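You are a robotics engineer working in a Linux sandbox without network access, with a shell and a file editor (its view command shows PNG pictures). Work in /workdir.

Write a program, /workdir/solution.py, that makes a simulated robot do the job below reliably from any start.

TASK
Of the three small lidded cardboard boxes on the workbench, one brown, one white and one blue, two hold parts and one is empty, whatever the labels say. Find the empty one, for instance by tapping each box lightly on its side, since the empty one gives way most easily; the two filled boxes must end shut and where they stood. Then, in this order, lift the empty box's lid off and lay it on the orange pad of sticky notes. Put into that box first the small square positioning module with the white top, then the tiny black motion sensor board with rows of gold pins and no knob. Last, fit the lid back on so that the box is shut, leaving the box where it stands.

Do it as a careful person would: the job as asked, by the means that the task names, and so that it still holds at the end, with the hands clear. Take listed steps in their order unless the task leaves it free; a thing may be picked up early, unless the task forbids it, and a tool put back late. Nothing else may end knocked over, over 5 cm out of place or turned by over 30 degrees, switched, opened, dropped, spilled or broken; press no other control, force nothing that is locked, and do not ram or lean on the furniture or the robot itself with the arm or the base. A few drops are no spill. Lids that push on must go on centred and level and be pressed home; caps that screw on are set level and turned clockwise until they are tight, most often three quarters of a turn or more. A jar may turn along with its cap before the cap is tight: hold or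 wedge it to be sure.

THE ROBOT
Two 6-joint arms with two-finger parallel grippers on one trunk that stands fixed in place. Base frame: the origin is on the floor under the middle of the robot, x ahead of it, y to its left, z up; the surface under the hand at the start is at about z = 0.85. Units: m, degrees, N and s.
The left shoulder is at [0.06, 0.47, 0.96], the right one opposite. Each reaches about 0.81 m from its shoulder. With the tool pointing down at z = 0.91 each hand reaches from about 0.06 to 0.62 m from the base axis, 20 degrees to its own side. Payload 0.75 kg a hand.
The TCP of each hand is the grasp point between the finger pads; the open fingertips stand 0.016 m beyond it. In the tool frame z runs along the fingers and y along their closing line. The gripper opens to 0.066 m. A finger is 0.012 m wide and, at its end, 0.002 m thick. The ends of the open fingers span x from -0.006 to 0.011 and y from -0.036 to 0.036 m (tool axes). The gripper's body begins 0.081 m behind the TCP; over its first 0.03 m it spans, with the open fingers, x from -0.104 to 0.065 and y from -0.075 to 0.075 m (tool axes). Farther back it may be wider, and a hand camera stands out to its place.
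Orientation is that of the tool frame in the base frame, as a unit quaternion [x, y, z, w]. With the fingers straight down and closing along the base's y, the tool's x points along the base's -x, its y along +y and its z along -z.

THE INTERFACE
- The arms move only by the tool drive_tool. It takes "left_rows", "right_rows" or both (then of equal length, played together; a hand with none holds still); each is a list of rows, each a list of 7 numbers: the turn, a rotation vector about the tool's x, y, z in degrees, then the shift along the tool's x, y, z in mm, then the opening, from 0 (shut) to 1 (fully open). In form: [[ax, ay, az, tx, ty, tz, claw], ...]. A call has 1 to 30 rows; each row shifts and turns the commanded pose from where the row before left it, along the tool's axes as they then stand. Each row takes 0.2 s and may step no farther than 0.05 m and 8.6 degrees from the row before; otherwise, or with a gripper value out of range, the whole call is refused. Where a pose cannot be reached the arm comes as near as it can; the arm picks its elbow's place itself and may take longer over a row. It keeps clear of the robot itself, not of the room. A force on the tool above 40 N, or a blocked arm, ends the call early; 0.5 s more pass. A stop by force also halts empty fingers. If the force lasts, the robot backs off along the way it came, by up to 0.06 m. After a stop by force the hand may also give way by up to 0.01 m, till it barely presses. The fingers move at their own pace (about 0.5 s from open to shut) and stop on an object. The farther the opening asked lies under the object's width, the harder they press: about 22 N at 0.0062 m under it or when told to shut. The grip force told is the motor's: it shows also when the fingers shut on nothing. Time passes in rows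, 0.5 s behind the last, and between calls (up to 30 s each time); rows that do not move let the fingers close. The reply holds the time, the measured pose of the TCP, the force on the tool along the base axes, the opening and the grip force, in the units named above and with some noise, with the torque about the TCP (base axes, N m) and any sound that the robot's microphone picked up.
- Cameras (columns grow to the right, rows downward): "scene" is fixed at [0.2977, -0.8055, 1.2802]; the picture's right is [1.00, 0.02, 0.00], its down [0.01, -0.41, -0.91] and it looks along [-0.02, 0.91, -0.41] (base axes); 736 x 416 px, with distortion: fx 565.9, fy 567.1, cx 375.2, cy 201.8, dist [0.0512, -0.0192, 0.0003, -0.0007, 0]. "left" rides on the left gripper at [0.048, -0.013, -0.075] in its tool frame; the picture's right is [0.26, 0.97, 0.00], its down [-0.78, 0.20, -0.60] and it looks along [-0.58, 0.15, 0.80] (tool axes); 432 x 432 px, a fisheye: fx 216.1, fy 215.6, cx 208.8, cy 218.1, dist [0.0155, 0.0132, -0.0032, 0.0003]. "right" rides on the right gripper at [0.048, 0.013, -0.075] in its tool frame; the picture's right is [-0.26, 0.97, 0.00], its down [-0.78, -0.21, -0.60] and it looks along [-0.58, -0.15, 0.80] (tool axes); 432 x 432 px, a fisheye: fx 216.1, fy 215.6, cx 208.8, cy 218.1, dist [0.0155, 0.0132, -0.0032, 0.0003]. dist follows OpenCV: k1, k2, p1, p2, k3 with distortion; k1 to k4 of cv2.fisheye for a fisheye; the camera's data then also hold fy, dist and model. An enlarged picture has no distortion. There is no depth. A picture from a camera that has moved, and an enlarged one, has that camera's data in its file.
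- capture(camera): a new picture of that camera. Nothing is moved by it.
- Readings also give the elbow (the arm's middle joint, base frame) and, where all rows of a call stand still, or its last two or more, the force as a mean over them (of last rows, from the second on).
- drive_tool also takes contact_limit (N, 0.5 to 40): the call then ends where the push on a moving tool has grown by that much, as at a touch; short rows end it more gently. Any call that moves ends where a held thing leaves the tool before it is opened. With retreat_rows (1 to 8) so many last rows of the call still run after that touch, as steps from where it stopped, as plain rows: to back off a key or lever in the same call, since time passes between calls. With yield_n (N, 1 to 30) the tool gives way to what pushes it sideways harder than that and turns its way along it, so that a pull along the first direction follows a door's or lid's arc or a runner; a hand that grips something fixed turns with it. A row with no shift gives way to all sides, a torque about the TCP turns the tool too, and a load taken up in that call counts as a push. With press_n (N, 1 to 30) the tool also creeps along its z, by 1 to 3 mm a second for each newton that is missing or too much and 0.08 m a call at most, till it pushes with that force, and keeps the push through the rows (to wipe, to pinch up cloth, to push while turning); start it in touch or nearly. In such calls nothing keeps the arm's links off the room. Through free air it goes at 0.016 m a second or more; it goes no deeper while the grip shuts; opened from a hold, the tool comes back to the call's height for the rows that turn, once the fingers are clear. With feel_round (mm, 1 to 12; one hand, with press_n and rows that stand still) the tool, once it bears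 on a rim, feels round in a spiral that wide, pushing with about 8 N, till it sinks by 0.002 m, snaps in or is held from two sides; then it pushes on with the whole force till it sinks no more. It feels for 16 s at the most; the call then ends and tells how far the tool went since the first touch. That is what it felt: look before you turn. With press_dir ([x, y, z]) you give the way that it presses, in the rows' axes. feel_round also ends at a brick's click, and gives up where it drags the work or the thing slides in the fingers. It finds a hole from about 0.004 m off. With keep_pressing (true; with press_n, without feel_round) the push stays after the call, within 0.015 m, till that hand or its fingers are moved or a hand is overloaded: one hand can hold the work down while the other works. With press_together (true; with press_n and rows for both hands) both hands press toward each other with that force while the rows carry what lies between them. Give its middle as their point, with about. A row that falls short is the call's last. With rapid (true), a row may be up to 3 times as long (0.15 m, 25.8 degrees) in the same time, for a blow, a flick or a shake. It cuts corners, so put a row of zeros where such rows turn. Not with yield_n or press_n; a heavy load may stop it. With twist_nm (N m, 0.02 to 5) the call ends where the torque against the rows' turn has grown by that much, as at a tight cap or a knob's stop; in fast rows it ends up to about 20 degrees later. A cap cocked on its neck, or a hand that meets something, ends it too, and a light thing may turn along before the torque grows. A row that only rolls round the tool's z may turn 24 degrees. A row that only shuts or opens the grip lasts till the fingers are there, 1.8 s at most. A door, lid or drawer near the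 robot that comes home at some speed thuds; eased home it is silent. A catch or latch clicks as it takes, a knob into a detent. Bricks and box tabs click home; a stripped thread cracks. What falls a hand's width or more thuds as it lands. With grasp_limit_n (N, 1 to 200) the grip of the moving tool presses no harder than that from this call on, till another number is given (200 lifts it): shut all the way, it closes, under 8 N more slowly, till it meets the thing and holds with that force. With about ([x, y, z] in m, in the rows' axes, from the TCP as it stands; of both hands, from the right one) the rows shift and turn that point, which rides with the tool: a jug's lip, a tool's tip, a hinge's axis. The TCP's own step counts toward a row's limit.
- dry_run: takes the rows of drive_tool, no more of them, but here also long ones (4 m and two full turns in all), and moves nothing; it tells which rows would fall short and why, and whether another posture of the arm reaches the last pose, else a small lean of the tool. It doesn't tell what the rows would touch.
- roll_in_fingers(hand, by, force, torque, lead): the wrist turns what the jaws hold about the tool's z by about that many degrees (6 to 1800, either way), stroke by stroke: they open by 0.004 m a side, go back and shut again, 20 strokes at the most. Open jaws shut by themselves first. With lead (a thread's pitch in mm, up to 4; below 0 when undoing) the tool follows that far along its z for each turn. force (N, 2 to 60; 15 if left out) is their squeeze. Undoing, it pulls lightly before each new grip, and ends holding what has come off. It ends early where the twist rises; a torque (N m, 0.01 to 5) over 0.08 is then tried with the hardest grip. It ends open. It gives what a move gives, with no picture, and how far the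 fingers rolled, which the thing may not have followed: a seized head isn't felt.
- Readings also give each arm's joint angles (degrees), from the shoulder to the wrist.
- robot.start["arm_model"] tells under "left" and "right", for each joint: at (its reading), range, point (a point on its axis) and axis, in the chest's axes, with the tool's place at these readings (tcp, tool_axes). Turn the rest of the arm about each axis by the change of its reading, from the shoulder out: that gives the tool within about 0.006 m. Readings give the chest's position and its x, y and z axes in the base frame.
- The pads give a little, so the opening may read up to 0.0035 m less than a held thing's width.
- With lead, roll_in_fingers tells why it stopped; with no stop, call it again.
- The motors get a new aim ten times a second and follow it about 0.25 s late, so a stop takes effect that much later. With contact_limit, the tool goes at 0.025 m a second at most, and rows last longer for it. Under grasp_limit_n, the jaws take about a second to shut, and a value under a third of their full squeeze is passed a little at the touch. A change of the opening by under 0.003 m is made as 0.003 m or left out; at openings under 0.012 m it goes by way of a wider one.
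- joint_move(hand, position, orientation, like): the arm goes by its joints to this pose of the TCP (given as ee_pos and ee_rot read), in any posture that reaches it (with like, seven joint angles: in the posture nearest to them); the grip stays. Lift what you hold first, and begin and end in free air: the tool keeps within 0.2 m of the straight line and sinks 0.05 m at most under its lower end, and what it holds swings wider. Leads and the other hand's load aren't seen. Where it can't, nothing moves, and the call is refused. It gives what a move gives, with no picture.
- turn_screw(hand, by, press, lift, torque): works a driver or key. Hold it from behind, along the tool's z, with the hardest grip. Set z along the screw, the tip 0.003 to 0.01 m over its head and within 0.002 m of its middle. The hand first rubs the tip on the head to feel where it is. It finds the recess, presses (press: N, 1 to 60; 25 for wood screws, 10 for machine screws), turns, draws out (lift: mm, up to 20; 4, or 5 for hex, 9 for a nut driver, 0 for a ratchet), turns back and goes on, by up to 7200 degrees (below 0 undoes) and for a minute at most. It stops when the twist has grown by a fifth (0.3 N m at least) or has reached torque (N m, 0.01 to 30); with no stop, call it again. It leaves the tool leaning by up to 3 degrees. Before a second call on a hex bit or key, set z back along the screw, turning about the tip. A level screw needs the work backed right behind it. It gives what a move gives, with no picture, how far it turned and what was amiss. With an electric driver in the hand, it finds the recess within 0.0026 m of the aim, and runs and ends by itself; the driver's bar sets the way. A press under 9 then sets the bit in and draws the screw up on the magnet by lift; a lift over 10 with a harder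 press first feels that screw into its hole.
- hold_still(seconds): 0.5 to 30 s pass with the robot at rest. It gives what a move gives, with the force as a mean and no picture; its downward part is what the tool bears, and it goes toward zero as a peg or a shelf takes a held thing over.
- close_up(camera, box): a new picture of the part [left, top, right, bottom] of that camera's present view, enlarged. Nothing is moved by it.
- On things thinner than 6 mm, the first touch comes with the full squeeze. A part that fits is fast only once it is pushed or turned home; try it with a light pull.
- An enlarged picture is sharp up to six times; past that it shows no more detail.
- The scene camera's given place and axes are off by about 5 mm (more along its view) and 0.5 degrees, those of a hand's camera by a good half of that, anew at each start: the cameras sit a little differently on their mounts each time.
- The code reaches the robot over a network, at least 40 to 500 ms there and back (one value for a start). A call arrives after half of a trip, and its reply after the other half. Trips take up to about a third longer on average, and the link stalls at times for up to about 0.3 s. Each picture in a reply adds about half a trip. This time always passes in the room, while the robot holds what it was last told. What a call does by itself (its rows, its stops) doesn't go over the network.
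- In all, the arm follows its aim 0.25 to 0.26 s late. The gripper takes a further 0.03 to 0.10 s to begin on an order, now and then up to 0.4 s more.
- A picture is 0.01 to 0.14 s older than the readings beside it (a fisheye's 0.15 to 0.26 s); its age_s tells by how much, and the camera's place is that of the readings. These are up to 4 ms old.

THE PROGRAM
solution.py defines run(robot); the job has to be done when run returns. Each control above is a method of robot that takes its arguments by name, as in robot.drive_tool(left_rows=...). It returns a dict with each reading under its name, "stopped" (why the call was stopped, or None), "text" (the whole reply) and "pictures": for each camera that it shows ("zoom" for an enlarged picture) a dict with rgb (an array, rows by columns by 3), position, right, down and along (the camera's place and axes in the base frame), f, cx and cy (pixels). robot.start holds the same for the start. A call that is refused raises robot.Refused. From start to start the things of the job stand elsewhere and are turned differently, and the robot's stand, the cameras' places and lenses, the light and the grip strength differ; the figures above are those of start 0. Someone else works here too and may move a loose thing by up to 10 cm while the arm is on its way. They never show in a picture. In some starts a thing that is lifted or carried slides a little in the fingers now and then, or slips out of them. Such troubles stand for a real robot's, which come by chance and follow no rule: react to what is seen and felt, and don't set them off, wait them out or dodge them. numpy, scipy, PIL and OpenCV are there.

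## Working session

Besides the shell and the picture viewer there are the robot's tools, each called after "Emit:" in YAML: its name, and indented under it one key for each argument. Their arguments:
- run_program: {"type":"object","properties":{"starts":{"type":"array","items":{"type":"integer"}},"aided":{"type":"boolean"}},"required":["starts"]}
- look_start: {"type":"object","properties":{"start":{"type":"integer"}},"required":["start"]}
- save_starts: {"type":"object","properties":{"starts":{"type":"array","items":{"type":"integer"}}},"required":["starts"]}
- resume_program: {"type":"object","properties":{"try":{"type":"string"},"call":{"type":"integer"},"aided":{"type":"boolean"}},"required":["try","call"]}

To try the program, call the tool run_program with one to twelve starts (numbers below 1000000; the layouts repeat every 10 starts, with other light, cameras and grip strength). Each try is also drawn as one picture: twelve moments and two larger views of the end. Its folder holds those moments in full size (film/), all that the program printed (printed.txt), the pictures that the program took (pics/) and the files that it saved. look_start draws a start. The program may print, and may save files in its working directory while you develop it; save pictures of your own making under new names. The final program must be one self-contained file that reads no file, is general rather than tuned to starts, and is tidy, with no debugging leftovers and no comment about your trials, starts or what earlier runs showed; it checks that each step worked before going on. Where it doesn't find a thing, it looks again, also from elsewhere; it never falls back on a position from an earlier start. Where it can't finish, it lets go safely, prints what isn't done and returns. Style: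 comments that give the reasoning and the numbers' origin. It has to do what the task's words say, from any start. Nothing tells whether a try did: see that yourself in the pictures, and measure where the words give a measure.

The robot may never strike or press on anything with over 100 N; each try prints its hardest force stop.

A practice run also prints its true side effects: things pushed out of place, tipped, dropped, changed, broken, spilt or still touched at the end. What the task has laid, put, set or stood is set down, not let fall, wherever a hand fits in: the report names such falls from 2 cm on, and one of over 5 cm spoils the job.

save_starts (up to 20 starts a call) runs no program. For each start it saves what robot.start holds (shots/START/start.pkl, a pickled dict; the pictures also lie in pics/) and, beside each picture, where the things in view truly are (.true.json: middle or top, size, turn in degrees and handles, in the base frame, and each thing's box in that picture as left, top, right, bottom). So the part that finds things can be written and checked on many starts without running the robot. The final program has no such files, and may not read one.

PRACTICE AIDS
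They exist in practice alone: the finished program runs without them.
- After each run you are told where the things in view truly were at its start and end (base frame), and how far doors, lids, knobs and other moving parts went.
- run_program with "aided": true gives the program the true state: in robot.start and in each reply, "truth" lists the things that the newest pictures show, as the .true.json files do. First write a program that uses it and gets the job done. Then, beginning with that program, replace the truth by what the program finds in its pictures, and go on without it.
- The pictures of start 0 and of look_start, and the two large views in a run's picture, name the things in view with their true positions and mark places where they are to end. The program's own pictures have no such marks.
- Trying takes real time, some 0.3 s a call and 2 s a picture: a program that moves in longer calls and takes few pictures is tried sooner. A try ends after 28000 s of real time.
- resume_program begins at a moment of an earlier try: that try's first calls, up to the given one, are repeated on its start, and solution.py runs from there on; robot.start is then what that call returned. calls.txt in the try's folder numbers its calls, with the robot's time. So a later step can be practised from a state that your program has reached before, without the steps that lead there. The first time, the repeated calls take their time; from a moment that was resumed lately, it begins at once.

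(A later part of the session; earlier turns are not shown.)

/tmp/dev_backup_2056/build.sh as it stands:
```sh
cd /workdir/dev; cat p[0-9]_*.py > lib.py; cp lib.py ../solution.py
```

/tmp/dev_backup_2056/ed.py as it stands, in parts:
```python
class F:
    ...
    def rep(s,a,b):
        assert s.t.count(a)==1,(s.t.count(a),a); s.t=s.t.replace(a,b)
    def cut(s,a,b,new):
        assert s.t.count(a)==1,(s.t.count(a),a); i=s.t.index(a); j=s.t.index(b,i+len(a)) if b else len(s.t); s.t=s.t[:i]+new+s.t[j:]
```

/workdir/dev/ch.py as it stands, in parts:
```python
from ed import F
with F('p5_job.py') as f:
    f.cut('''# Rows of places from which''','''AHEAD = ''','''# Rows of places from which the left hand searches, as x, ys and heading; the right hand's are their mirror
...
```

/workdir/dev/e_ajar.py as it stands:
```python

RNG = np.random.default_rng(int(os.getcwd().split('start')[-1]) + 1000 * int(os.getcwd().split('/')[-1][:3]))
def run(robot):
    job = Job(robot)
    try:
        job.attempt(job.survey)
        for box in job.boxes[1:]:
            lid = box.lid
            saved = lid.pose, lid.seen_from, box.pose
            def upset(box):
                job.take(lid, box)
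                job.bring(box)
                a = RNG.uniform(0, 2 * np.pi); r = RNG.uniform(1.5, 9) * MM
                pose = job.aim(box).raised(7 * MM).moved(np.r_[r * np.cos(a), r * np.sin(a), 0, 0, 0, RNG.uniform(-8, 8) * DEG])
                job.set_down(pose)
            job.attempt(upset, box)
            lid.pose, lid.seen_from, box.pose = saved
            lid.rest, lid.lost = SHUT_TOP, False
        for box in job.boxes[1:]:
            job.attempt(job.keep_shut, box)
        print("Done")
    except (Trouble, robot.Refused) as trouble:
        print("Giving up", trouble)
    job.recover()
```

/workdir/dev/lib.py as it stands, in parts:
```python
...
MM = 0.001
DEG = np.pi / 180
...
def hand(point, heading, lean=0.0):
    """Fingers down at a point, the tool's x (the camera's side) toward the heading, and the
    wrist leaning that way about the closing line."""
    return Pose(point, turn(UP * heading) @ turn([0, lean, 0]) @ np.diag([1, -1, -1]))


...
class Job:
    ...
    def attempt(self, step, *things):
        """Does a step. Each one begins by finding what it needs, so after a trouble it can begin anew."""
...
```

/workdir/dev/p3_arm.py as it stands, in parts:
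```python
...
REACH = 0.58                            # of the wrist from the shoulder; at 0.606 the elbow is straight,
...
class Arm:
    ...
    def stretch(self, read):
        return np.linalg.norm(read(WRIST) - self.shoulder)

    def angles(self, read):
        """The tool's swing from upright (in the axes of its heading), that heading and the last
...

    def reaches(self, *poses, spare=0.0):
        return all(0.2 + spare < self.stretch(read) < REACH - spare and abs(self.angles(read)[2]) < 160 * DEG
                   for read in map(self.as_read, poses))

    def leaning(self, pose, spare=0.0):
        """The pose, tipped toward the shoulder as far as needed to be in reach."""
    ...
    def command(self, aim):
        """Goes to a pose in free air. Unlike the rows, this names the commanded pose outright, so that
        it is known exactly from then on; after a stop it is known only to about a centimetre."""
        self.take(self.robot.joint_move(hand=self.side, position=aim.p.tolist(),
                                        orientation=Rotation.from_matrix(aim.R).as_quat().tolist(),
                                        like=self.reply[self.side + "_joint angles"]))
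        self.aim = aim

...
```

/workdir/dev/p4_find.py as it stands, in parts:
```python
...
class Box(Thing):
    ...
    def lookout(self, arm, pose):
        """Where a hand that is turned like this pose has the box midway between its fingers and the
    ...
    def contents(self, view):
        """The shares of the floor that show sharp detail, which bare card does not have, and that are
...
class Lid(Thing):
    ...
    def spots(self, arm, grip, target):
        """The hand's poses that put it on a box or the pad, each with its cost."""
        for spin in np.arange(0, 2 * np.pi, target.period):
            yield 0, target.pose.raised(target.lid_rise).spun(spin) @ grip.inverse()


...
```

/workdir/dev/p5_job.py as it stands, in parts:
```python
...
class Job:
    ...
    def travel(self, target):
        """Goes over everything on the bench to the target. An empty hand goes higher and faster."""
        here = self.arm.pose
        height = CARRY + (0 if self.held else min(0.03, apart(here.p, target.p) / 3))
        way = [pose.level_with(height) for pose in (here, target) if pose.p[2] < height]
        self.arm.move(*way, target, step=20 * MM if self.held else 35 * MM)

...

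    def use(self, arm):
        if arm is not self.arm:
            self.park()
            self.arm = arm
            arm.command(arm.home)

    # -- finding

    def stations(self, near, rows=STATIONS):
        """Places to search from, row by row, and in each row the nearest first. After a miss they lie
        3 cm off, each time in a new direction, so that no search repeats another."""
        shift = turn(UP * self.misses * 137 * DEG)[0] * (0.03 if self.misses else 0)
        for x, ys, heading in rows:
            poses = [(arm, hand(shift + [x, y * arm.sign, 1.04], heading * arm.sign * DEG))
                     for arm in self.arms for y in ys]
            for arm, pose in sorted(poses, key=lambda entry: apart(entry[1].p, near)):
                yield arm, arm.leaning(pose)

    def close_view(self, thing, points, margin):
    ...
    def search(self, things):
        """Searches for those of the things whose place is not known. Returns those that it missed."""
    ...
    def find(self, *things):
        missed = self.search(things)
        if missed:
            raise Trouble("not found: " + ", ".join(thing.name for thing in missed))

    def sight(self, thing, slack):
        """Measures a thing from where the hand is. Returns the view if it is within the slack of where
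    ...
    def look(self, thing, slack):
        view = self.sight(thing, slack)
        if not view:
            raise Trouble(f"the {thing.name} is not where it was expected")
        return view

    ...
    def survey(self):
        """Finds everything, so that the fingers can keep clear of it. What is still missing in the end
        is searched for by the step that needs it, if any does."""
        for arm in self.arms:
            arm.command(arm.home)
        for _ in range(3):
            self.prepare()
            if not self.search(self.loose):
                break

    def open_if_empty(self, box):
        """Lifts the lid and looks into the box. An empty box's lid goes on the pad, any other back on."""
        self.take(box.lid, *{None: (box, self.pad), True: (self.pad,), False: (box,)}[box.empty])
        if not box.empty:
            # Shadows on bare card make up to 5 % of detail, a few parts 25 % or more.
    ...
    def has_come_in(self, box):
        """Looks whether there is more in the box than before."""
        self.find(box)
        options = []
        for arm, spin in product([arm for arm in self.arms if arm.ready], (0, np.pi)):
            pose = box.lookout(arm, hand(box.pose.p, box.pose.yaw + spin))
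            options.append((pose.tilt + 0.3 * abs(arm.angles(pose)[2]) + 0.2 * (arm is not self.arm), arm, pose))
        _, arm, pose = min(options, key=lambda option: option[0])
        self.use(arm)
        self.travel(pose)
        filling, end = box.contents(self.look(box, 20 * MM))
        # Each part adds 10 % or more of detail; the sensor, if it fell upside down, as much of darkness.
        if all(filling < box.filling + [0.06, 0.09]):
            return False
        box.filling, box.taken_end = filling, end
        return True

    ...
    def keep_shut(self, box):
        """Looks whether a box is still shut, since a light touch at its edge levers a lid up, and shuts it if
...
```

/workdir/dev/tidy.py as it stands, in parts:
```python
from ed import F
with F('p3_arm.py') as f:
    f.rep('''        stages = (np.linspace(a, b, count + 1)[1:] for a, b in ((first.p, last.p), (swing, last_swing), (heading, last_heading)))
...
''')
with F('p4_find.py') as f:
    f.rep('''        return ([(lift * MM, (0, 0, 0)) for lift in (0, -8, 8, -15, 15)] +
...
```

View /workdir/dev/m1.png

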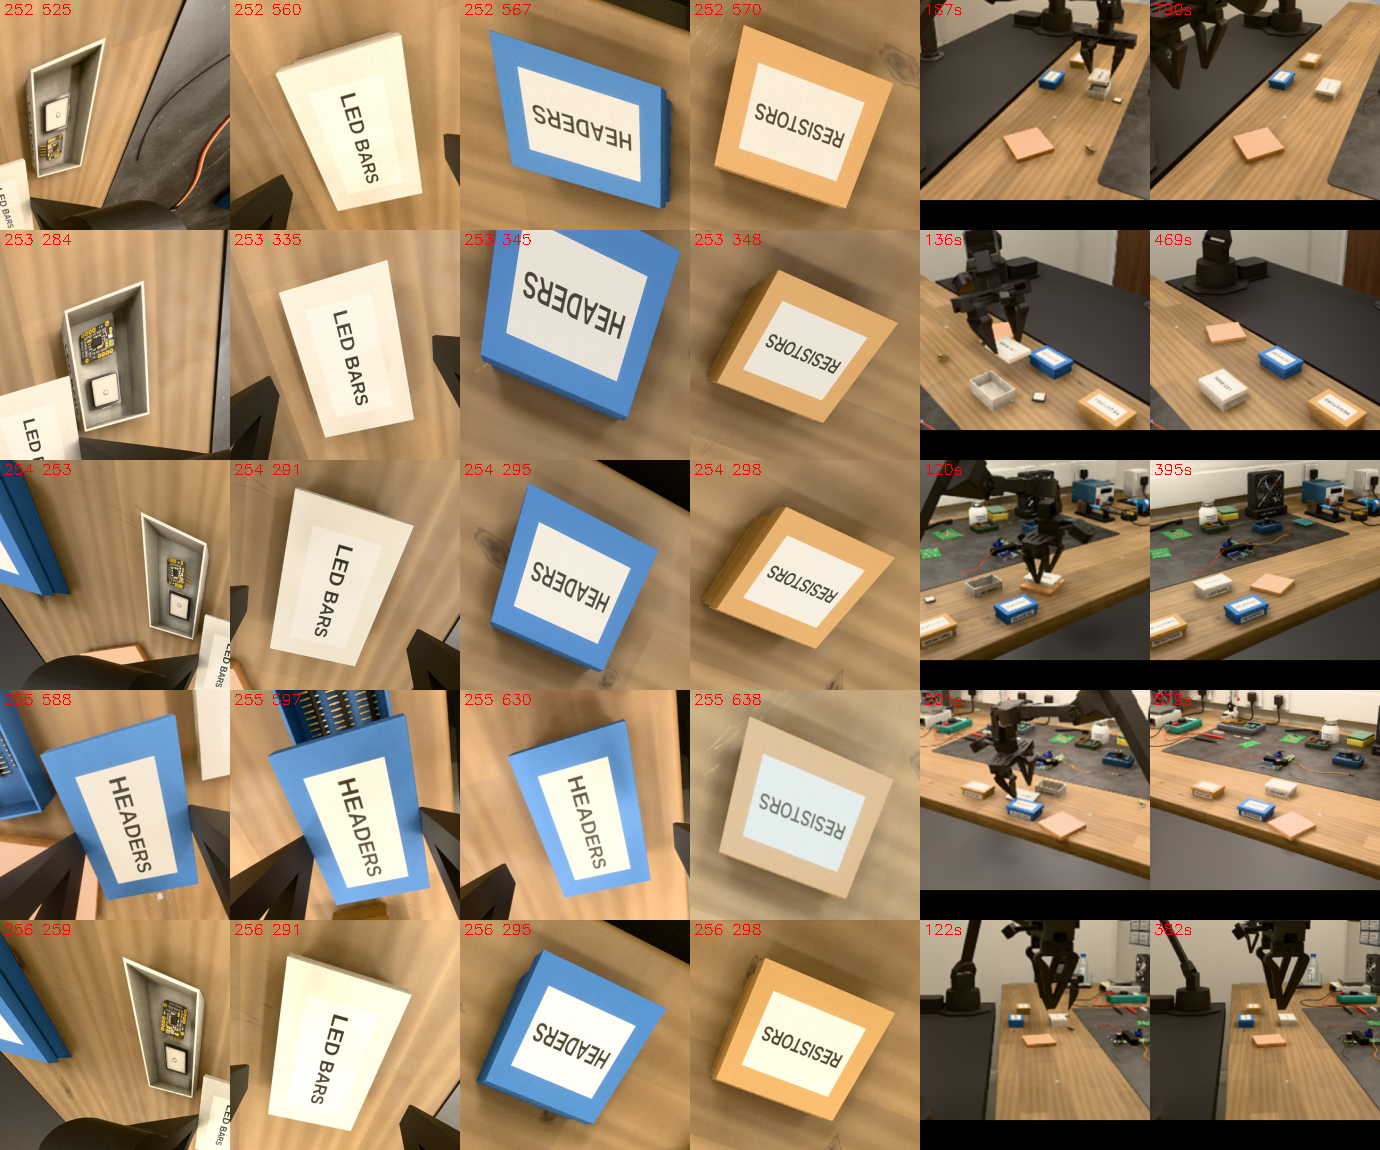

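View /workdir/dev/m2.png

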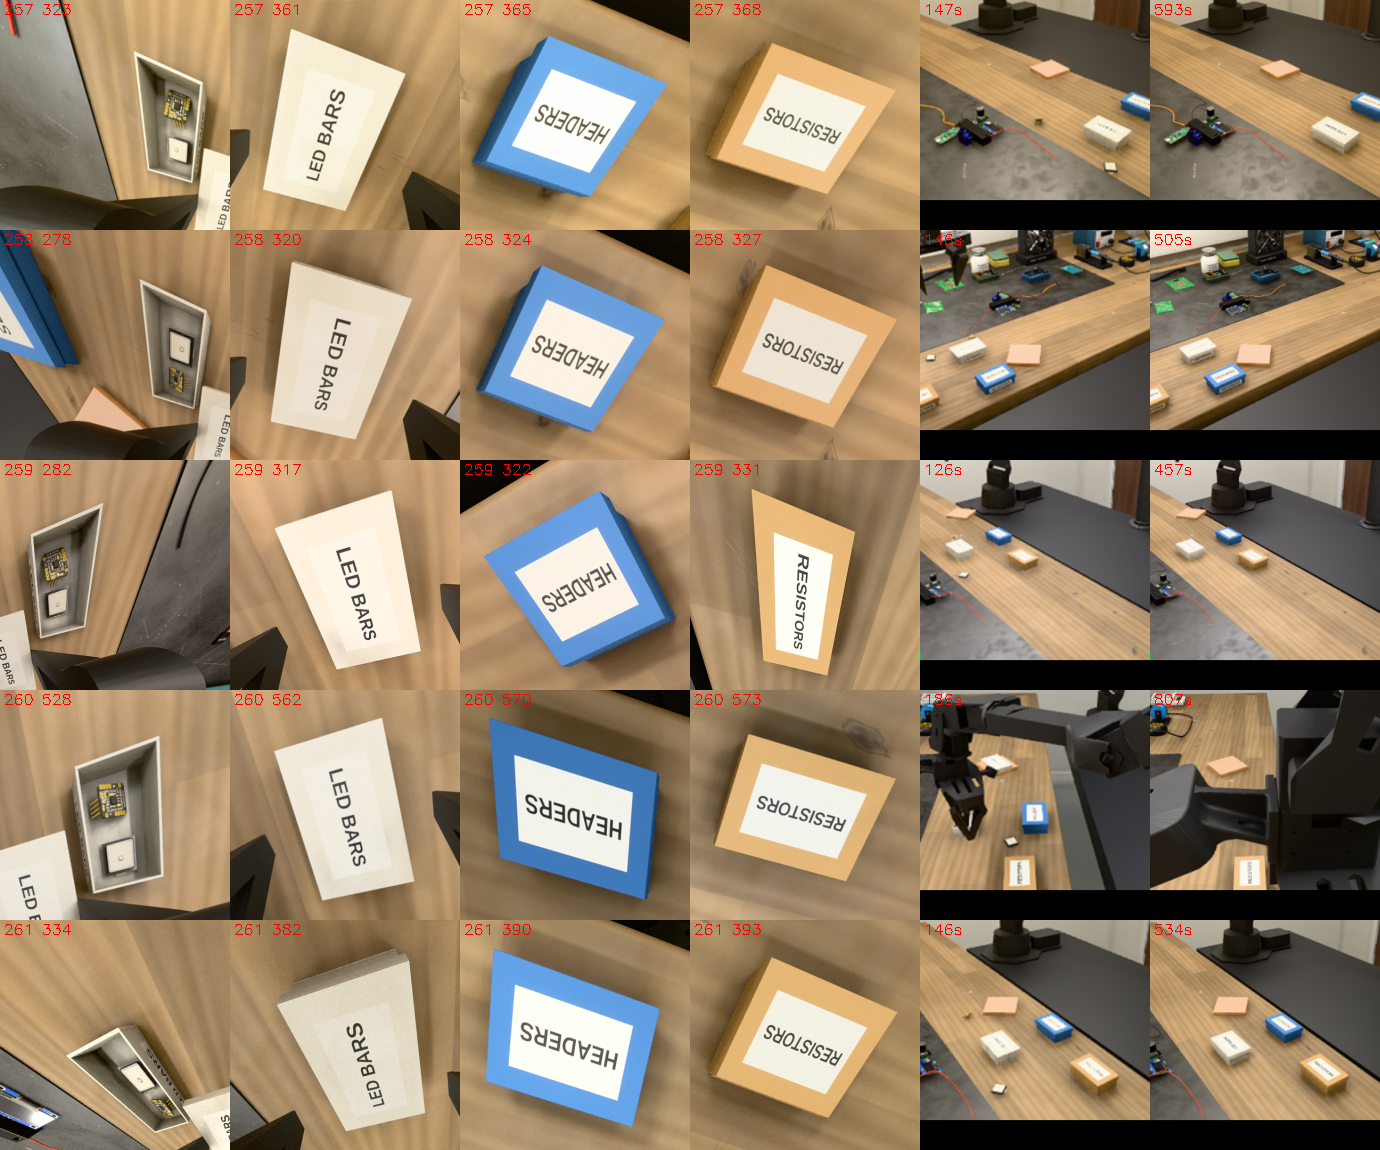

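```bash
cd /workdir/dev; cp p3_arm.py p3_arm.071; cp p4_find.py p4_find.071; cp p5_job.py p5_job.071
python3 - <<'E'
from ed import F
with F('p4_find.py') as f:
    f.rep('''        """The hand's poses that put it on a box or the pad, each with its cost."""
        for spin in np.arange(0, 2 * np.pi, target.period):
''','''        """The hand's poses that put it on a box or the pad, each with its cost. A filled box is to be
        left as it was, so its lid goes back the same way round."""
        for spin in np.arange(0, 2 * np.pi, target.period) if self.box.empty or target is not self.box else [0]:
''')
with F('p3_arm.py') as f:
    f.rep('''    def reaches(self, *poses, spare=0.0):
        return all(0.2 + spare < self.stretch(read) < REACH - spare and abs(self.angles(read)[2]) < 160 * DEG
                   for read in map(self.as_read, poses))
''','''    def reaches(self, *poses, spare=0.0):
        """The roll keeps 15 degrees from its stop, and half a degree more for each millimetre to spare."""
        return all(0.2 + spare < self.stretch(read) < REACH - spare
                   and abs(self.angles(read)[2]) < (160 - 0.5 * spare / MM) * DEG for read in map(self.as_read, poses))
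''')
with F('p5_job.py') as f:
    f.rep('''    def use(self, arm):
''','''    def use(self, arm):
''')
    f.rep('''            arm.command(arm.home)

    # -- finding
''','''            arm.command(arm.home)

    def go_over(self, box):
        """Brings a hand close over a box, with all of it in view: the one that has to lean and roll least."""
        options = []
        for arm, spin in product([arm for arm in self.arms if arm.ready], (0, np.pi)):
            pose = box.lookout(arm, hand(box.pose.p, box.pose.yaw + spin))
            options.append((pose.tilt + 0.3 * abs(arm.angles(pose)[2]) + 0.2 * (arm is not self.arm), arm, pose))
        _, arm, pose = min(options, key=lambda option: option[0])
        self.use(arm)
        self.travel(pose)

    # -- finding
''')
    f.cut('''        self.find(box)
        options = []
''','''        filling, end = box.contents(self.look(box, 20 * MM))''','''        self.find(box)
        self.go_over(box)
''')
    f.rep('''            if not self.search(self.loose):
                break
''','''            if not self.search(self.loose):
                break
        # A search may see only part of a lid, which is too poor a sight for keep_shut() to compare with.
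        for box in (box for box in self.boxes[1:] if not box.lid.lost):
            self.go_over(box)
            self.sight(box.lid, 20 * MM)
''')
E
sh build.sh; diff p5_job.071 p5_job.py; grep -n "plan white lid" ../runs/07[0]_*/log.txt ../runs/064_*/log.txt | head -30
```

```text
47a48,57
>     def go_over(self, box):
>         """Brings a hand close over a box, with all of it in view: the one that has to lean and roll least."""
>         options = []
>         for arm, spin in product([arm for arm in self.arms if arm.ready], (0, np.pi)):
>             pose = box.lookout(arm, hand(box.pose.p, box.pose.yaw + spin))
>             options.append((pose.tilt + 0.3 * abs(arm.angles(pose)[2]) + 0.2 * (arm is not self.arm), arm, pose))
>         _, arm, pose = min(options, key=lambda option: option[0])
>         self.use(arm)
>         self.travel(pose)
> 
432a443,446
>         # A search may see only part of a lid, which is too poor a sight for keep_shut() to compare with.
>         for box in (box for box in self.boxes[1:] if not box.lid.lost):
>             self.go_over(box)
>             self.sight(box.lid, 20 * MM)
451,457c465
<         options = []
<         for arm, spin in product([arm for arm in self.arms if arm.ready], (0, np.pi)):
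<             pose = box.lookout(arm, hand(box.pose.p, box.pose.yaw + spin))
<             options.append((pose.tilt + 0.3 * abs(arm.angles(pose)[2]) + 0.2 * (arm is not self.arm), arm, pose))
<         _, arm, pose = min(options, key=lambda option: option[0])
<         self.use(arm)
<         self.travel(pose)
---
>         self.go_over(box)
../runs/064_start200/log.txt:241:plan white lid 25.86 right <[431.5 -21.4 867.4] yaw 91.6 tilt [-0.3 12.4]> 10.90
../runs/064_start200/log.txt:322:plan white lid 25.80 right <[ 387.1 -256.6  862.2] yaw 120.8 tilt [-5.1  8.5]> 6.72
../runs/064_start200/log.txt:466:plan white lid 16.31 right <[418.6 -32.8 866.8] yaw 83.4 tilt [0.6 5. ]> 10.90
../runs/064_start200/log.txt:600:plan white lid 11.01 right <[406.4 -42.4 866.5] yaw 75.7 tilt [0. 0.]> 10.90
../runs/064_start201/log.txt:435:plan white lid 31.79 right <[379.8  37.1 867.5] yaw 91.1 tilt [-0.3 14.8]> 10.90
../runs/064_start201/log.txt:538:plan white lid 31.06 right <[ 293.7 -116.2  862.4] yaw 143.4 tilt [-10.    7.4]> 6.53
../runs/064_start201/log.txt:713:plan white lid 12.76 left <[392.1  46.9 866.5] yaw 89.7 tilt [0. 0.]> 10.90
../runs/064_start203/log.txt:229:plan white lid 33.05 right <[382.3  40.2 867.7] yaw 90.7 tilt [-0.2 17.2]> 10.90
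../runs/064_start203/log.txt:322:plan white lid 34.48 right <[ 255.7 -131.6  862.5] yaw 155.9 tilt [-13.5   6. ]> 6.34
../runs/064_start203/log.txt:460:plan white lid 26.74 left <[363.6  36.  873.6] yaw 93.0 tilt [13.2  1.6]> 10.81
../runs/064_start203/log.txt:627:plan white lid 23.11 left <[366.5  46.4 873.9] yaw 92.5 tilt [11.9 -0.6]> 10.44
../runs/064_start203/log.txt:757:plan white lid 10.43 left <[363.5  45.8 866.5] yaw 93.5 tilt [0. 0.]> 10.90
../runs/064_start203/log.txt:886:plan white lid 10.38 left <[348.4  38.4 866.5] yaw 96.6 tilt [0. 0.]> 10.90
../runs/064_start204/log.txt:160:plan white lid 13.06 left <[384.  107.1 866.5] yaw 90.3 tilt [0. 0.]> 10.90
../runs/064_start204/log.txt:236:plan white lid 16.55 left <[314.7  -5.2 861.5] yaw 25.7 tilt [0. 0.]> 7.50
../runs/064_start204/log.txt:377:plan white lid 9.87 left <[384.   98.  866.5] yaw 97.5 tilt [0. 0.]> 10.90
../runs/064_start204/log.txt:495:plan white lid 10.16 left <[390.3  84.1 866.5] yaw 103.7 tilt [0. 0.]> 10.90
../runs/064_start207/log.txt:498:plan white lid 8.37 left <[382.9 234.9 866.5] yaw -91.1 tilt [0. 0.]> 10.90
../runs/064_start207/log.txt:596:plan white lid 13.72 left <[239.  -40.6 861.5] yaw -97.9 tilt [0. 0.]> 7.50
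../runs/064_start207/log.txt:658:plan white lid 9.02 left <[286.7 142.1 854.7] yaw 87.0 tilt [-0.4  0.8]> 40.39
../runs/064_start207/log.txt:831:plan white lid 7.79 left <[367.6 230.8 866.5] yaw 85.2 tilt [0. 0.]> 10.90
../runs/064_start207/log.txt:998:plan white lid 7.62 left <[352.8 226.5 866.5] yaw 80.4 tilt [0. 0.]> 10.90
../runs/064_start208/log.txt:507:plan white lid 10.45 left <[383.9 194.8 866.5] yaw 88.6 tilt [0. 0.]> 10.90
../runs/064_start208/log.txt:621:plan white lid 13.40 left <[296.2  91.3 861.5] yaw 50.5 tilt [0. 0.]> 7.50
../runs/064_start208/log.txt:779:plan white lid 8.09 left <[367.9 207.6 866.5] yaw 87.9 tilt [0. 0.]> 10.90
../runs/064_start208/log.txt:920:plan white lid 7.75 left <[354.5 218.3 866.5] yaw 86.7 tilt [0. 0.]> 10.90
../runs/064_start208/log.txt:1061:plan white lid 8.95 left <[343.1 228.5 871.1] yaw 85.5 tilt [-0.2  1.2]> 10.83
```

```bash
cd /workdir/dev; python3 - <<'E'
t=open('e_ajar.py').read()
t=t.replace('''        job.attempt(job.survey)
''','''        job.attempt(job.survey)
        for box in job.boxes[1:]:
            job.attempt(job.keep_shut, box)
        print("-- now askew")
''')
open('e_ajar2.py','w').write(t)
E
cat lib.py e_ajar2.py > ../solution.py
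```

```text
(no output)
```

Emit:
run_program:
  starts: [201,203,204,208,209,255]

```text
start 201: the program ran to its end; ended at 512 s after 351 calls; force stops 0; side effects: none; picture: runs/073_start201/film.png
truly, at the start (base frame, m): box lid middle [0.38, 0.039, 0.869], turned -90.0 degrees; sticky notes middle [0.293, -0.118, 0.855], turned 144.0 degrees; positioning module middle [0.432, 0.132, 0.853], turned -139.0 degrees; parts box middle [0.38, 0.039, 0.861], turned -90.0 degrees; motion sensor board middle [0.378, -0.123, 0.856], turned 39.0 degrees; box lid middle [0.28, 0.199, 0.869], turned -90.0 degrees; parts box middle [0.28, 0.199, 0.861], turned -90.0 degrees; box lid middle [0.25, 0.039, 0.869], turned -90.0 degrees; parts box middle [0.25, 0.039, 0.861], turned -90.0 degrees; red lead middle [0.503, 0.095, 0.865]; black lead middle [0.499, -0.083, 0.864]; encoder knob middle [0.509, -0.031, 0.875], turned to 0.0 degrees (shut 0.0, open 360.0); rotary encoder middle [0.513, -0.031, 0.859], turned -87.0 degrees; display module middle [0.513, 0.016, 0.854], turned -88.0 degrees; protective film middle [0.513, 0.012, 0.86], turned -88.0 degrees; servo lead middle [0.561, -0.118, 0.856]
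truly, at the end (base frame, m): box lid middle [0.38, 0.039, 0.869], turned -90.0 degrees; sticky notes middle [0.293, -0.118, 0.855], turned 144.0 degrees; positioning module middle [0.432, 0.132, 0.853], turned -139.0 degrees; parts box middle [0.38, 0.039, 0.861], turned -90.0 degrees; motion sensor board middle [0.378, -0.123, 0.856], turned 39.0 degrees; box lid middle [0.281, 0.198, 0.869], turned -90.0 degrees; parts box middle [0.282, 0.198, 0.861], turned -90.0 degrees; probe lead middle [0.542, 0.474, 0.857]; brass tip cleaner middle [0.56, -0.56, 0.863], turned -90.0 degrees; solder wire middle [0.538, -0.652, 0.876]; soldering iron middle [0.629, -0.475, 0.891], turned 0.0 degrees; iron cord middle [0.551, -0.632, 0.857]; probe lead middle [0.61, 0.445, 0.86]; solder spool middle [0.57, -0.655, 0.888], turned to -0.0 degrees (shut 0.0, open 360.0); solder reel stand middle [0.57, -0.655, 0.874], turned -90.0 degrees; test probe middle [0.615, 0.315, 0.857], turned -90.0 degrees
truly, parts that move: encoder knob turns from 0 (shut) to 360 (open) degrees: 0 at the start, 0 to 0 on the way, 0 at the end; solder spool turns from 0 (shut) to 360 (open) degrees: -0 at the start, -0 to -0 on the way, -0 at the end; plus contact spring slides from 0 (shut) to 2 (open) mm: -0 at the start, -0 to -0 on the way, -0 at the end; servo tester switch turns from -12 (shut) to 12 (open) degrees: -12 at the start, -12 to -12 on the way, -12 at the end; servo tester dial turns from -90 (shut) to 90 (open) degrees: 0 at the start, 0 to 0 on the way, 0 at the end; meter dial turns from -60 (shut) to 60 (open) degrees: -60 at the start, -60 to -60 on the way, -60 at the end
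-- now askew
Trouble: the blue lid does not sit right on the blue box.
Trouble: the brown lid does not sit right on the brown box.
Done

start 203: the program ran to its end; ended at 482 s after 311 calls; force stops 0; side effects: none; picture: runs/073_start203/film.png
truly, at the start (base frame, m): box lid middle [0.38, 0.044, 0.869], turned -90.0 degrees; sticky notes middle [0.256, -0.132, 0.855], turned -22.0 degrees; positioning module middle [0.328, 0.102, 0.853], turned 42.0 degrees; parts box middle [0.38, 0.044, 0.861], turned -90.0 degrees; motion sensor board middle [0.392, -0.116, 0.856], turned -65.0 degrees; box lid middle [0.25, 0.044, 0.869], turned -90.0 degrees; box lid middle [0.28, 0.204, 0.869], turned -90.0 degrees; parts box middle [0.25, 0.044, 0.861], turned -90.0 degrees; parts box middle [0.28, 0.204, 0.861], turned -90.0 degrees; black lead middle [0.499, -0.083, 0.864]; encoder knob middle [0.509, -0.031, 0.875], turned to 0.0 degrees (shut 0.0, open 360.0); rotary encoder middle [0.513, -0.031, 0.859], turned -87.0 degrees; red lead middle [0.503, 0.095, 0.865]; charger board middle [0.516, -0.01, 0.854], turned -89.0 degrees; protective film middle [0.513, 0.012, 0.86], turned -88.0 degrees; display module middle [0.513, 0.016, 0.854], turned -88.0 degrees
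truly, at the end (base frame, m): box lid middle [0.38, 0.044, 0.869], turned -90.0 degrees; sticky notes middle [0.256, -0.132, 0.855], turned -22.0 degrees; positioning module middle [0.328, 0.102, 0.853], turned 42.0 degrees; parts box middle [0.38, 0.044, 0.861], turned -90.0 degrees; motion sensor board middle [0.392, -0.116, 0.856], turned -65.0 degrees; box lid middle [0.28, 0.205, 0.869], turned -90.0 degrees; parts box middle [0.28, 0.204, 0.861], turned -90.0 degrees; probe lead middle [0.542, 0.474, 0.857]; brass tip cleaner middle [0.56, -0.56, 0.863], turned -90.0 degrees; solder wire middle [0.538, -0.652, 0.876]; soldering iron middle [0.629, -0.475, 0.891], turned 0.0 degrees; iron cord middle [0.552, -0.632, 0.857]; probe lead middle [0.61, 0.445, 0.86]; solder spool middle [0.57, -0.655, 0.888], turned to -0.0 degrees (shut 0.0, open 360.0); solder reel stand middle [0.57, -0.655, 0.874], turned -90.0 degrees; header board middle [0.63, -0.345, 0.858], turned -90.0 degrees
truly, parts that move: encoder knob turns from 0 (shut) to 360 (open) degrees: 0 at the start, 0 to 0 on the way, 0 at the end; solder spool turns from 0 (shut) to 360 (open) degrees: -0 at the start, -0 to -0 on the way, -0 at the end
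-- now askew
Trouble: the blue lid does not sit right on the blue box.
Trouble: the brown lid does not sit right on the brown box.
Done

start 204: the program ran to its end; ended at 408 s after 268 calls; force stops 0; side effects: none; picture: runs/073_start204/film.png
truly, at the start (base frame, m): 
truly, at the end (base frame, m): box lid middle [0.38, 0.111, 0.869], turned -90.0 degrees; sticky notes middle [0.315, -0.007, 0.855], turned -66.0 degrees; positioning module middle [0.406, 0.225, 0.853], turned 170.0 degrees; parts box middle [0.38, 0.111, 0.861], turned -90.0 degrees; motion sensor board middle [0.399, -0.03, 0.856], turned -120.0 degrees; box lid middle [0.279, 0.272, 0.869], turned -90.0 degrees; parts box middle [0.28, 0.271, 0.861], turned -90.0 degrees; probe lead middle [0.542, 0.424, 0.857]; brass tip cleaner middle [0.56, -0.61, 0.863], turned -90.0 degrees; soldering iron middle [0.629, -0.525, 0.891], turned 0.0 degrees; probe lead middle [0.61, 0.395, 0.86]; box lid middle [0.249, 0.111, 0.869], turned -90.0 degrees; parts box middle [0.25, 0.111, 0.861], turned -90.0 degrees; header board middle [0.63, -0.395, 0.858], turned -90.0 degrees; iron cord middle [0.552, -0.682, 0.857]; solder spool middle [0.57, -0.705, 0.888], turned to -0.0 degrees (shut 0.0, open 360.0)
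truly, parts that move: solder spool turns from 0 (shut) to 360 (open) degrees: -0 at the start, -0 to -0 on the way, -0 at the end; encoder knob turns from 0 (shut) to 360 (open) degrees: 0 at the start, 0 to 0 on the way, 0 at the end
-- now askew
Trouble: the blue lid does not sit right on the blue box.
Trouble: the brown lid does not sit right on the brown box.
Done

start 208: the program ran to its end; ended at 572 s after 362 calls; force stops 0; side effects: none; picture: runs/073_start208/film.png
truly, at the start (base frame, m): 
truly, at the end (base frame, m): box lid middle [0.38, 0.195, 0.869], turned -90.0 degrees; sticky notes middle [0.293, 0.091, 0.855], turned -40.0 degrees; positioning module middle [0.418, 0.274, 0.853], turned 63.0 degrees; parts box middle [0.38, 0.195, 0.861], turned -90.0 degrees; motion sensor board middle [0.433, 0.158, 0.856], turned -56.0 degrees; box lid middle [0.28, 0.356, 0.869], turned -89.0 degrees; parts box middle [0.28, 0.356, 0.861], turned -89.0 degrees; box lid middle [0.247, 0.197, 0.869], turned -89.0 degrees; parts box middle [0.248, 0.196, 0.861], turned -89.0 degrees; probe lead middle [0.542, 0.474, 0.857]; brass tip cleaner middle [0.56, -0.56, 0.863], turned -90.0 degrees; solder wire middle [0.538, -0.652, 0.876]; soldering iron middle [0.629, -0.475, 0.891], turned 0.0 degrees; iron cord middle [0.551, -0.632, 0.857]; probe lead middle [0.61, 0.445, 0.86]; solder spool middle [0.57, -0.655, 0.888], turned to -0.0 degrees (shut 0.0, open 360.0)
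truly, parts that move: solder spool turns from 0 (shut) to 360 (open) degrees: -0 at the start, -0 to -0 on the way, -0 at the end; encoder knob turns from 0 (shut) to 360 (open) degrees: 0 at the start, 0 to 0 on the way, 0 at the end; servo tester switch turns from -12 (shut) to 12 (open) degrees: -12 at the start, -12 to -12 on the way, -12 at the end; servo tester dial turns from -90 (shut) to 90 (open) degrees: 0 at the start, 0 to 0 on the way, 0 at the end
-- now askew
Trouble: the blue lid does not sit right on the blue box.
Trouble: the blue lid does not sit right on the blue box.
Trouble: the brown lid does not sit right on the brown box.
Done

start 209: the program ran to its end; ended at 677 s after 402 calls; force stops 0; side effects: none; picture: runs/073_start209/film.png
truly, at the start (base frame, m): box lid middle [0.38, -0.19, 0.869], turned -90.0 degrees; sticky notes middle [0.239, -0.439, 0.855], turned -57.0 degrees; positioning module middle [0.434, -0.073, 0.853], turned 37.0 degrees; parts box middle [0.38, -0.19, 0.861], turned -90.0 degrees; motion sensor board middle [0.351, -0.277, 0.856], turned 148.0 degrees; probe lead middle [0.542, 0.424, 0.857]; box lid middle [0.25, -0.19, 0.869], turned -90.0 degrees; parts box middle [0.25, -0.19, 0.861], turned -90.0 degrees; probe lead middle [0.61, 0.395, 0.86]; meter dial middle [0.69, 0.45, 0.89], turned to -60.0 degrees (shut -60.0, open 60.0); hot plate switch middle [0.641, 0.647, 0.877], turned to -12.0 degrees (shut -12.0, open 12.0); test probe middle [0.615, 0.265, 0.857], turned -90.0 degrees; multimeter middle [0.696, 0.45, 0.873], turned -90.0 degrees; soldering iron middle [0.629, -0.525, 0.891], turned 0.0 degrees; header board middle [0.63, -0.395, 0.858], turned -90.0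 degrees; black lead middle [0.499, -0.133, 0.864]
truly, at the end (base frame, m): box lid middle [0.38, -0.19, 0.869], turned -90.0 degrees; sticky notes middle [0.239, -0.439, 0.855], turned -57.0 degrees; positioning module middle [0.434, -0.073, 0.853], turned 37.0 degrees; parts box middle [0.38, -0.19, 0.861], turned -90.0 degrees; motion sensor board middle [0.351, -0.277, 0.856], turned 148.0 degrees; box lid middle [0.249, -0.188, 0.869], turned -89.0 degrees; probe lead middle [0.542, 0.424, 0.857]; parts box middle [0.249, -0.187, 0.861], turned -89.0 degrees; brass tip cleaner middle [0.56, -0.61, 0.863], turned -90.0 degrees; soldering iron middle [0.629, -0.525, 0.891], turned 0.0 degrees; probe lead middle [0.61, 0.395, 0.86]; header board middle [0.63, -0.395, 0.858], turned -90.0 degrees; iron cord middle [0.552, -0.682, 0.857]; solder spool middle [0.57, -0.705, 0.888], turned to -0.0 degrees (shut 0.0, open 360.0); test probe middle [0.615, 0.265, 0.857], turned -90.0 degrees; solder reel stand middle [0.57, -0.705, 0.874], turned -90.0 degrees
truly, parts that move: meter dial turns from -60 (shut) to 60 (open) degrees: -60 at the start, -60 to -60 on the way, -60 at the end; hot plate switch turns from -12 (shut) to 12 (open) degrees: -12 at the start, -12 to -12 on the way, -12 at the end; servo tester switch turns from -12 (shut) to 12 (open) degrees: -12 at the start, -12 to -12 on the way, -12 at the end; servo tester dial turns from -90 (shut) to 90 (open) degrees: 0 at the start, 0 to 0 on the way, 0 at the end; solder spool turns from 0 (shut) to 360 (open) degrees: -0 at the start, -0 to -0 on the way, -0 at the end; encoder knob turns from 0 (shut) to 360 (open) degrees: 0 at the start, 0 to 0 on the way, 0 at the end
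-- now askew
Trouble: the right arm was stopped: stopped in row 6 (right hand): the held thing left the tool; the commanded pose is now the measured one.
Trouble: the blue lid does not sit right on the blue box.
Trouble: the brown lid is not where it was expected.
Done

start 255: the program ran to its end; ended at 935 s after 585 calls; force stops 0; side effects: none; picture: runs/073_start255/film.png
truly, at the start (base frame, m): 
truly, at the end (base frame, m): box lid middle [0.38, -0.055, 0.869], turned -90.0 degrees; sticky notes middle [0.239, -0.156, 0.855], turned -21.0 degrees; positioning module middle [0.329, 0.006, 0.853], turned 70.0 degrees; parts box middle [0.38, -0.055, 0.861], turned -90.0 degrees; motion sensor board middle [0.421, -0.284, 0.856], turned -56.0 degrees; probe lead middle [0.542, 0.524, 0.857]; brass tip cleaner middle [0.56, -0.51, 0.863], turned -90.0 degrees; solder wire middle [0.538, -0.602, 0.876]; iron cord middle [0.552, -0.582, 0.857]; solder spool middle [0.57, -0.605, 0.888], turned to -0.0 degrees (shut 0.0, open 360.0); soldering iron middle [0.629, -0.425, 0.891], turned 0.0 degrees; solder reel stand middle [0.57, -0.605, 0.874], turned -90.0 degrees; probe lead middle [0.61, 0.495, 0.86]; box lid middle [0.276, 0.108, 0.876], turned -92.0 degrees; test probe middle [0.615, 0.365, 0.857], turned -90.0 degrees; parts box middle [0.28, 0.104, 0.861], turned -90.0 degrees
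truly, parts that move: encoder knob turns from 0 (shut) to 360 (open) degrees: 0 at the start, 0 to 0 on the way, 0 at the end; solder spool turns from 0 (shut) to 360 (open) degrees: -0 at the start, -0 to -0 on the way, -0 at the end; servo tester switch turns from -12 (shut) to 12 (open) degrees: -12 at the start, -12 to -12 on the way, -12 at the end; servo tester dial turns from -90 (shut) to 90 (open) degrees: 0 at the start, 0 to 0 on the way, 0 at the end
Trouble: the white lid is not where it was expected.
-- now askew
Trouble: the right arm was stopped: stopped in row 6 (right hand): the held thing left the tool; the commanded pose is now the measured one.
Trouble: the blue lid does not sit right on the blue box.
Trouble: the blue lid does not sit right on the blue box.
Trouble: the brown lid does not sit right on the brown box.
Trouble: the brown lid is not where it was expected.
Trouble: the brown lid is not where it was expected.
Trouble: the brown lid is not where it was expected.
Trouble: the brown lid is not where it was expected.
Trouble: the brown lid is not where it was expected.
Trouble: the brown lid is not where it was expected.
Trouble: the brown lid is not where it was expected.
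Trouble: the brown lid is not where it was expected.
Trouble: the brown lid is not where it was expected.
Trouble: the brown lid is not where it was expected.
Trouble: the brown lid is not where it was expected.
Giving up no success in 12 tries
```

```bash
cd /workdir/runs; for r in 073_*; do echo $r; grep -E "^check|^TROUBLE" $r/log.txt | cut -c1-150; done; grep -n "STEP keep_shut" 073_start255/log.txt
```

```text
073_start201
check blue lid <[ 0.2 -0.1  0.1] yaw -0.0 tilt [-0.1  0. ]> 0.09
check brown lid <[-0.2 -0.2  0.1] yaw -0.1 tilt [-0.1 -0.1]> 0.14
check blue lid <[-10.8   3.1   6.2] yaw 1.5 tilt [-7.1  8.8]> 14.43
TROUBLE the blue lid does not sit right on the blue box
check blue lid <[0.8 1.2 0.9] yaw 0.1 tilt [-0.5 -0.1]> 1.31
check brown lid <[-0.4 -1.1  6.7] yaw 5.1 tilt [-0. -0.]> 6.73
TROUBLE the brown lid does not sit right on the brown box
check brown lid <[0.7 0.5 0.7] yaw 0.3 tilt [-0.6 -0.2]> 1.15
073_start203
check blue lid <[ 0.3  0.2 -0.1] yaw -0.1 tilt [-0.1 -0. ]> 0.14
check brown lid <[-0.1 -0.2 -0. ] yaw -0.0 tilt [ 0.  -0.1]> 0.09
check blue lid <[ 6.9 -3.9  6.2] yaw 3.6 tilt [ 6.3 -9.3]> 13.98
TROUBLE the blue lid does not sit right on the blue box
check blue lid <[ 0.9 -0.5  0.4] yaw 0.2 tilt [-0.7 -0. ]> 0.81
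check brown lid <[ 7.4 -2.9  6.3] yaw 2.3 tilt [ 6.7 -9.3]> 14.39
TROUBLE the brown lid does not sit right on the brown box
check brown lid <[1.1 1.1 0.4] yaw 0.1 tilt [-0.9 -0.2]> 1.03
073_start204
check blue lid <[0.1 0.1 0. ] yaw -0.1 tilt [-0. -0.]> 0.06
check brown lid <[ 0.2  0.1 -0. ] yaw -0.0 tilt [-0.1 -0.1]> 0.14
check blue lid <[2.2 8.4 6.1] yaw 1.7 tilt [ 6.2 10.7]> 14.70
TROUBLE the blue lid does not sit right on the blue box
check blue lid <[0.8 0.5 0.3] yaw 0.0 tilt [-1.  0.]> 0.96
check brown lid <[-2.7  3.2  6.6] yaw -0.2 tilt [-6.1  9.2]> 14.45
TROUBLE the brown lid does not sit right on the brown box
check brown lid <[0.9 0.3 0.3] yaw 0.2 tilt [-0.7 -0. ]> 0.76
073_start208
check blue lid <[ 0.4  0.2 -0. ] yaw 0.0 tilt [-0.1  0. ]> 0.07
check brown lid <[ 0.1 -0.1  0.3] yaw -0.0 tilt [-0.1  0.1]> 0.40
check blue lid <[-0.8 -1.7  5.7] yaw -3.3 tilt [-6.1 -6.5]> 12.24
TROUBLE the blue lid does not sit right on the blue box
check blue lid <[ 0.2 -0.3  4. ] yaw 0.5 tilt [5.5 0. ]> 7.58
TROUBLE the blue lid does not sit right on the blue box
check blue lid <[1.2 0.8 0.1] yaw 0.6 tilt [-0.8 -0.2]> 0.62
check brown lid <[7.1 0.4 6.9] yaw 7.2 tilt [ 0.2 -0. ]> 7.05
TROUBLE the brown lid does not sit right on the brown box
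check brown lid <[ 1.8 -0.3  0.3] yaw 0.2 tilt [-0.6 -0. ]> 0.72
073_start209
check blue lid <[ 0.2 -0.1 -0.3] yaw 0.0 tilt [ 0.2 -0.1]> 0.42
check brown lid <[-0.2  0.1 -0.1] yaw 0.0 tilt [-0.1 -0.1]> 0.20
TROUBLE the right arm was stopped: stopped in row 6 (right hand): the held thing left the tool; the commanded pose is now the measured one
check blue lid <[-0.7  4.7  7.2] yaw -7.0 tilt [ 0.1 -0.2]> 7.33
TROUBLE the blue lid does not sit right on the blue box
check blue lid <[1.4 0.3 1. ] yaw 0.5 tilt [-0.7  0.1]> 1.47
TROUBLE the brown lid is not where it was expected
check brown lid <[0.2 0.3 0.7] yaw 0.5 tilt [-0.4  0.1]> 0.97
073_start255
TROUBLE the white lid is not where it was expected
check blue lid <[-0.1 -0.   0.1] yaw 0.1 tilt [0. 0.]> 0.14
check brown lid <[-0.1 -0.2 -0.2] yaw 0.1 tilt [0.  0.1]> 0.21
TROUBLE the right arm was stopped: stopped in row 6 (right hand): the held thing left the tool; the commanded pose is now the measured one
check blue lid <[-4.   4.3  6. ] yaw -5.4 tilt [-6.3 10.3]> 14.72
TROUBLE the blue lid does not sit right on the blue box
check blue lid <[-0.2  0.4  3.2] yaw -0.1 tilt [6.3 0.5]> 7.50
TROUBLE the blue lid does not sit right on the blue box
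check blue lid <[ 0.  -0.1  0.4] yaw 0.1 tilt [0.5 0.4]> 0.89
check brown lid <[3.6 5.  6.5] yaw -1.7 tilt [6.2 9.1]> 14.25
TROUBLE the brown lid does not sit right on the brown box
TROUBLE the brown lid is not where it was expected
TROUBLE the brown lid is not where it was expected
TROUBLE the brown lid is not where it was expected
TROUBLE the brown lid is not where it was expected
TROUBLE the brown lid is not where it was expected
TROUBLE the brown lid is not where it was expected
TROUBLE the brown lid is not where it was expected
TROUBLE the brown lid is not where it was expected
TROUBLE the brown lid is not where it was expected
TROUBLE the brown lid is not where it was expected
TROUBLE the brown lid is not where it was expected
435:STEP keep_shut blue box 181.90
448:STEP keep_shut brown box 199.10
845:STEP keep_shut blue box 402.30
872:STEP keep_shut blue box 417.80
987:STEP keep_shut blue box 512.70
1097:STEP keep_shut brown box 607.20
1124:STEP keep_shut brown box 621.20
1181:STEP keep_shut brown box 652.00
1208:STEP keep_shut brown box 678.60
1237:STEP keep_shut brown box 705.70
1264:STEP keep_shut brown box 732.20
1291:STEP keep_shut brown box 758.70
1318:STEP keep_shut brown box 785.00
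1347:STEP keep_shut brown box 812.60
1403:STEP keep_shut brown box 841.00
1430:STEP keep_shut brown box 867.30
1457:STEP keep_shut brown box 893.70
```

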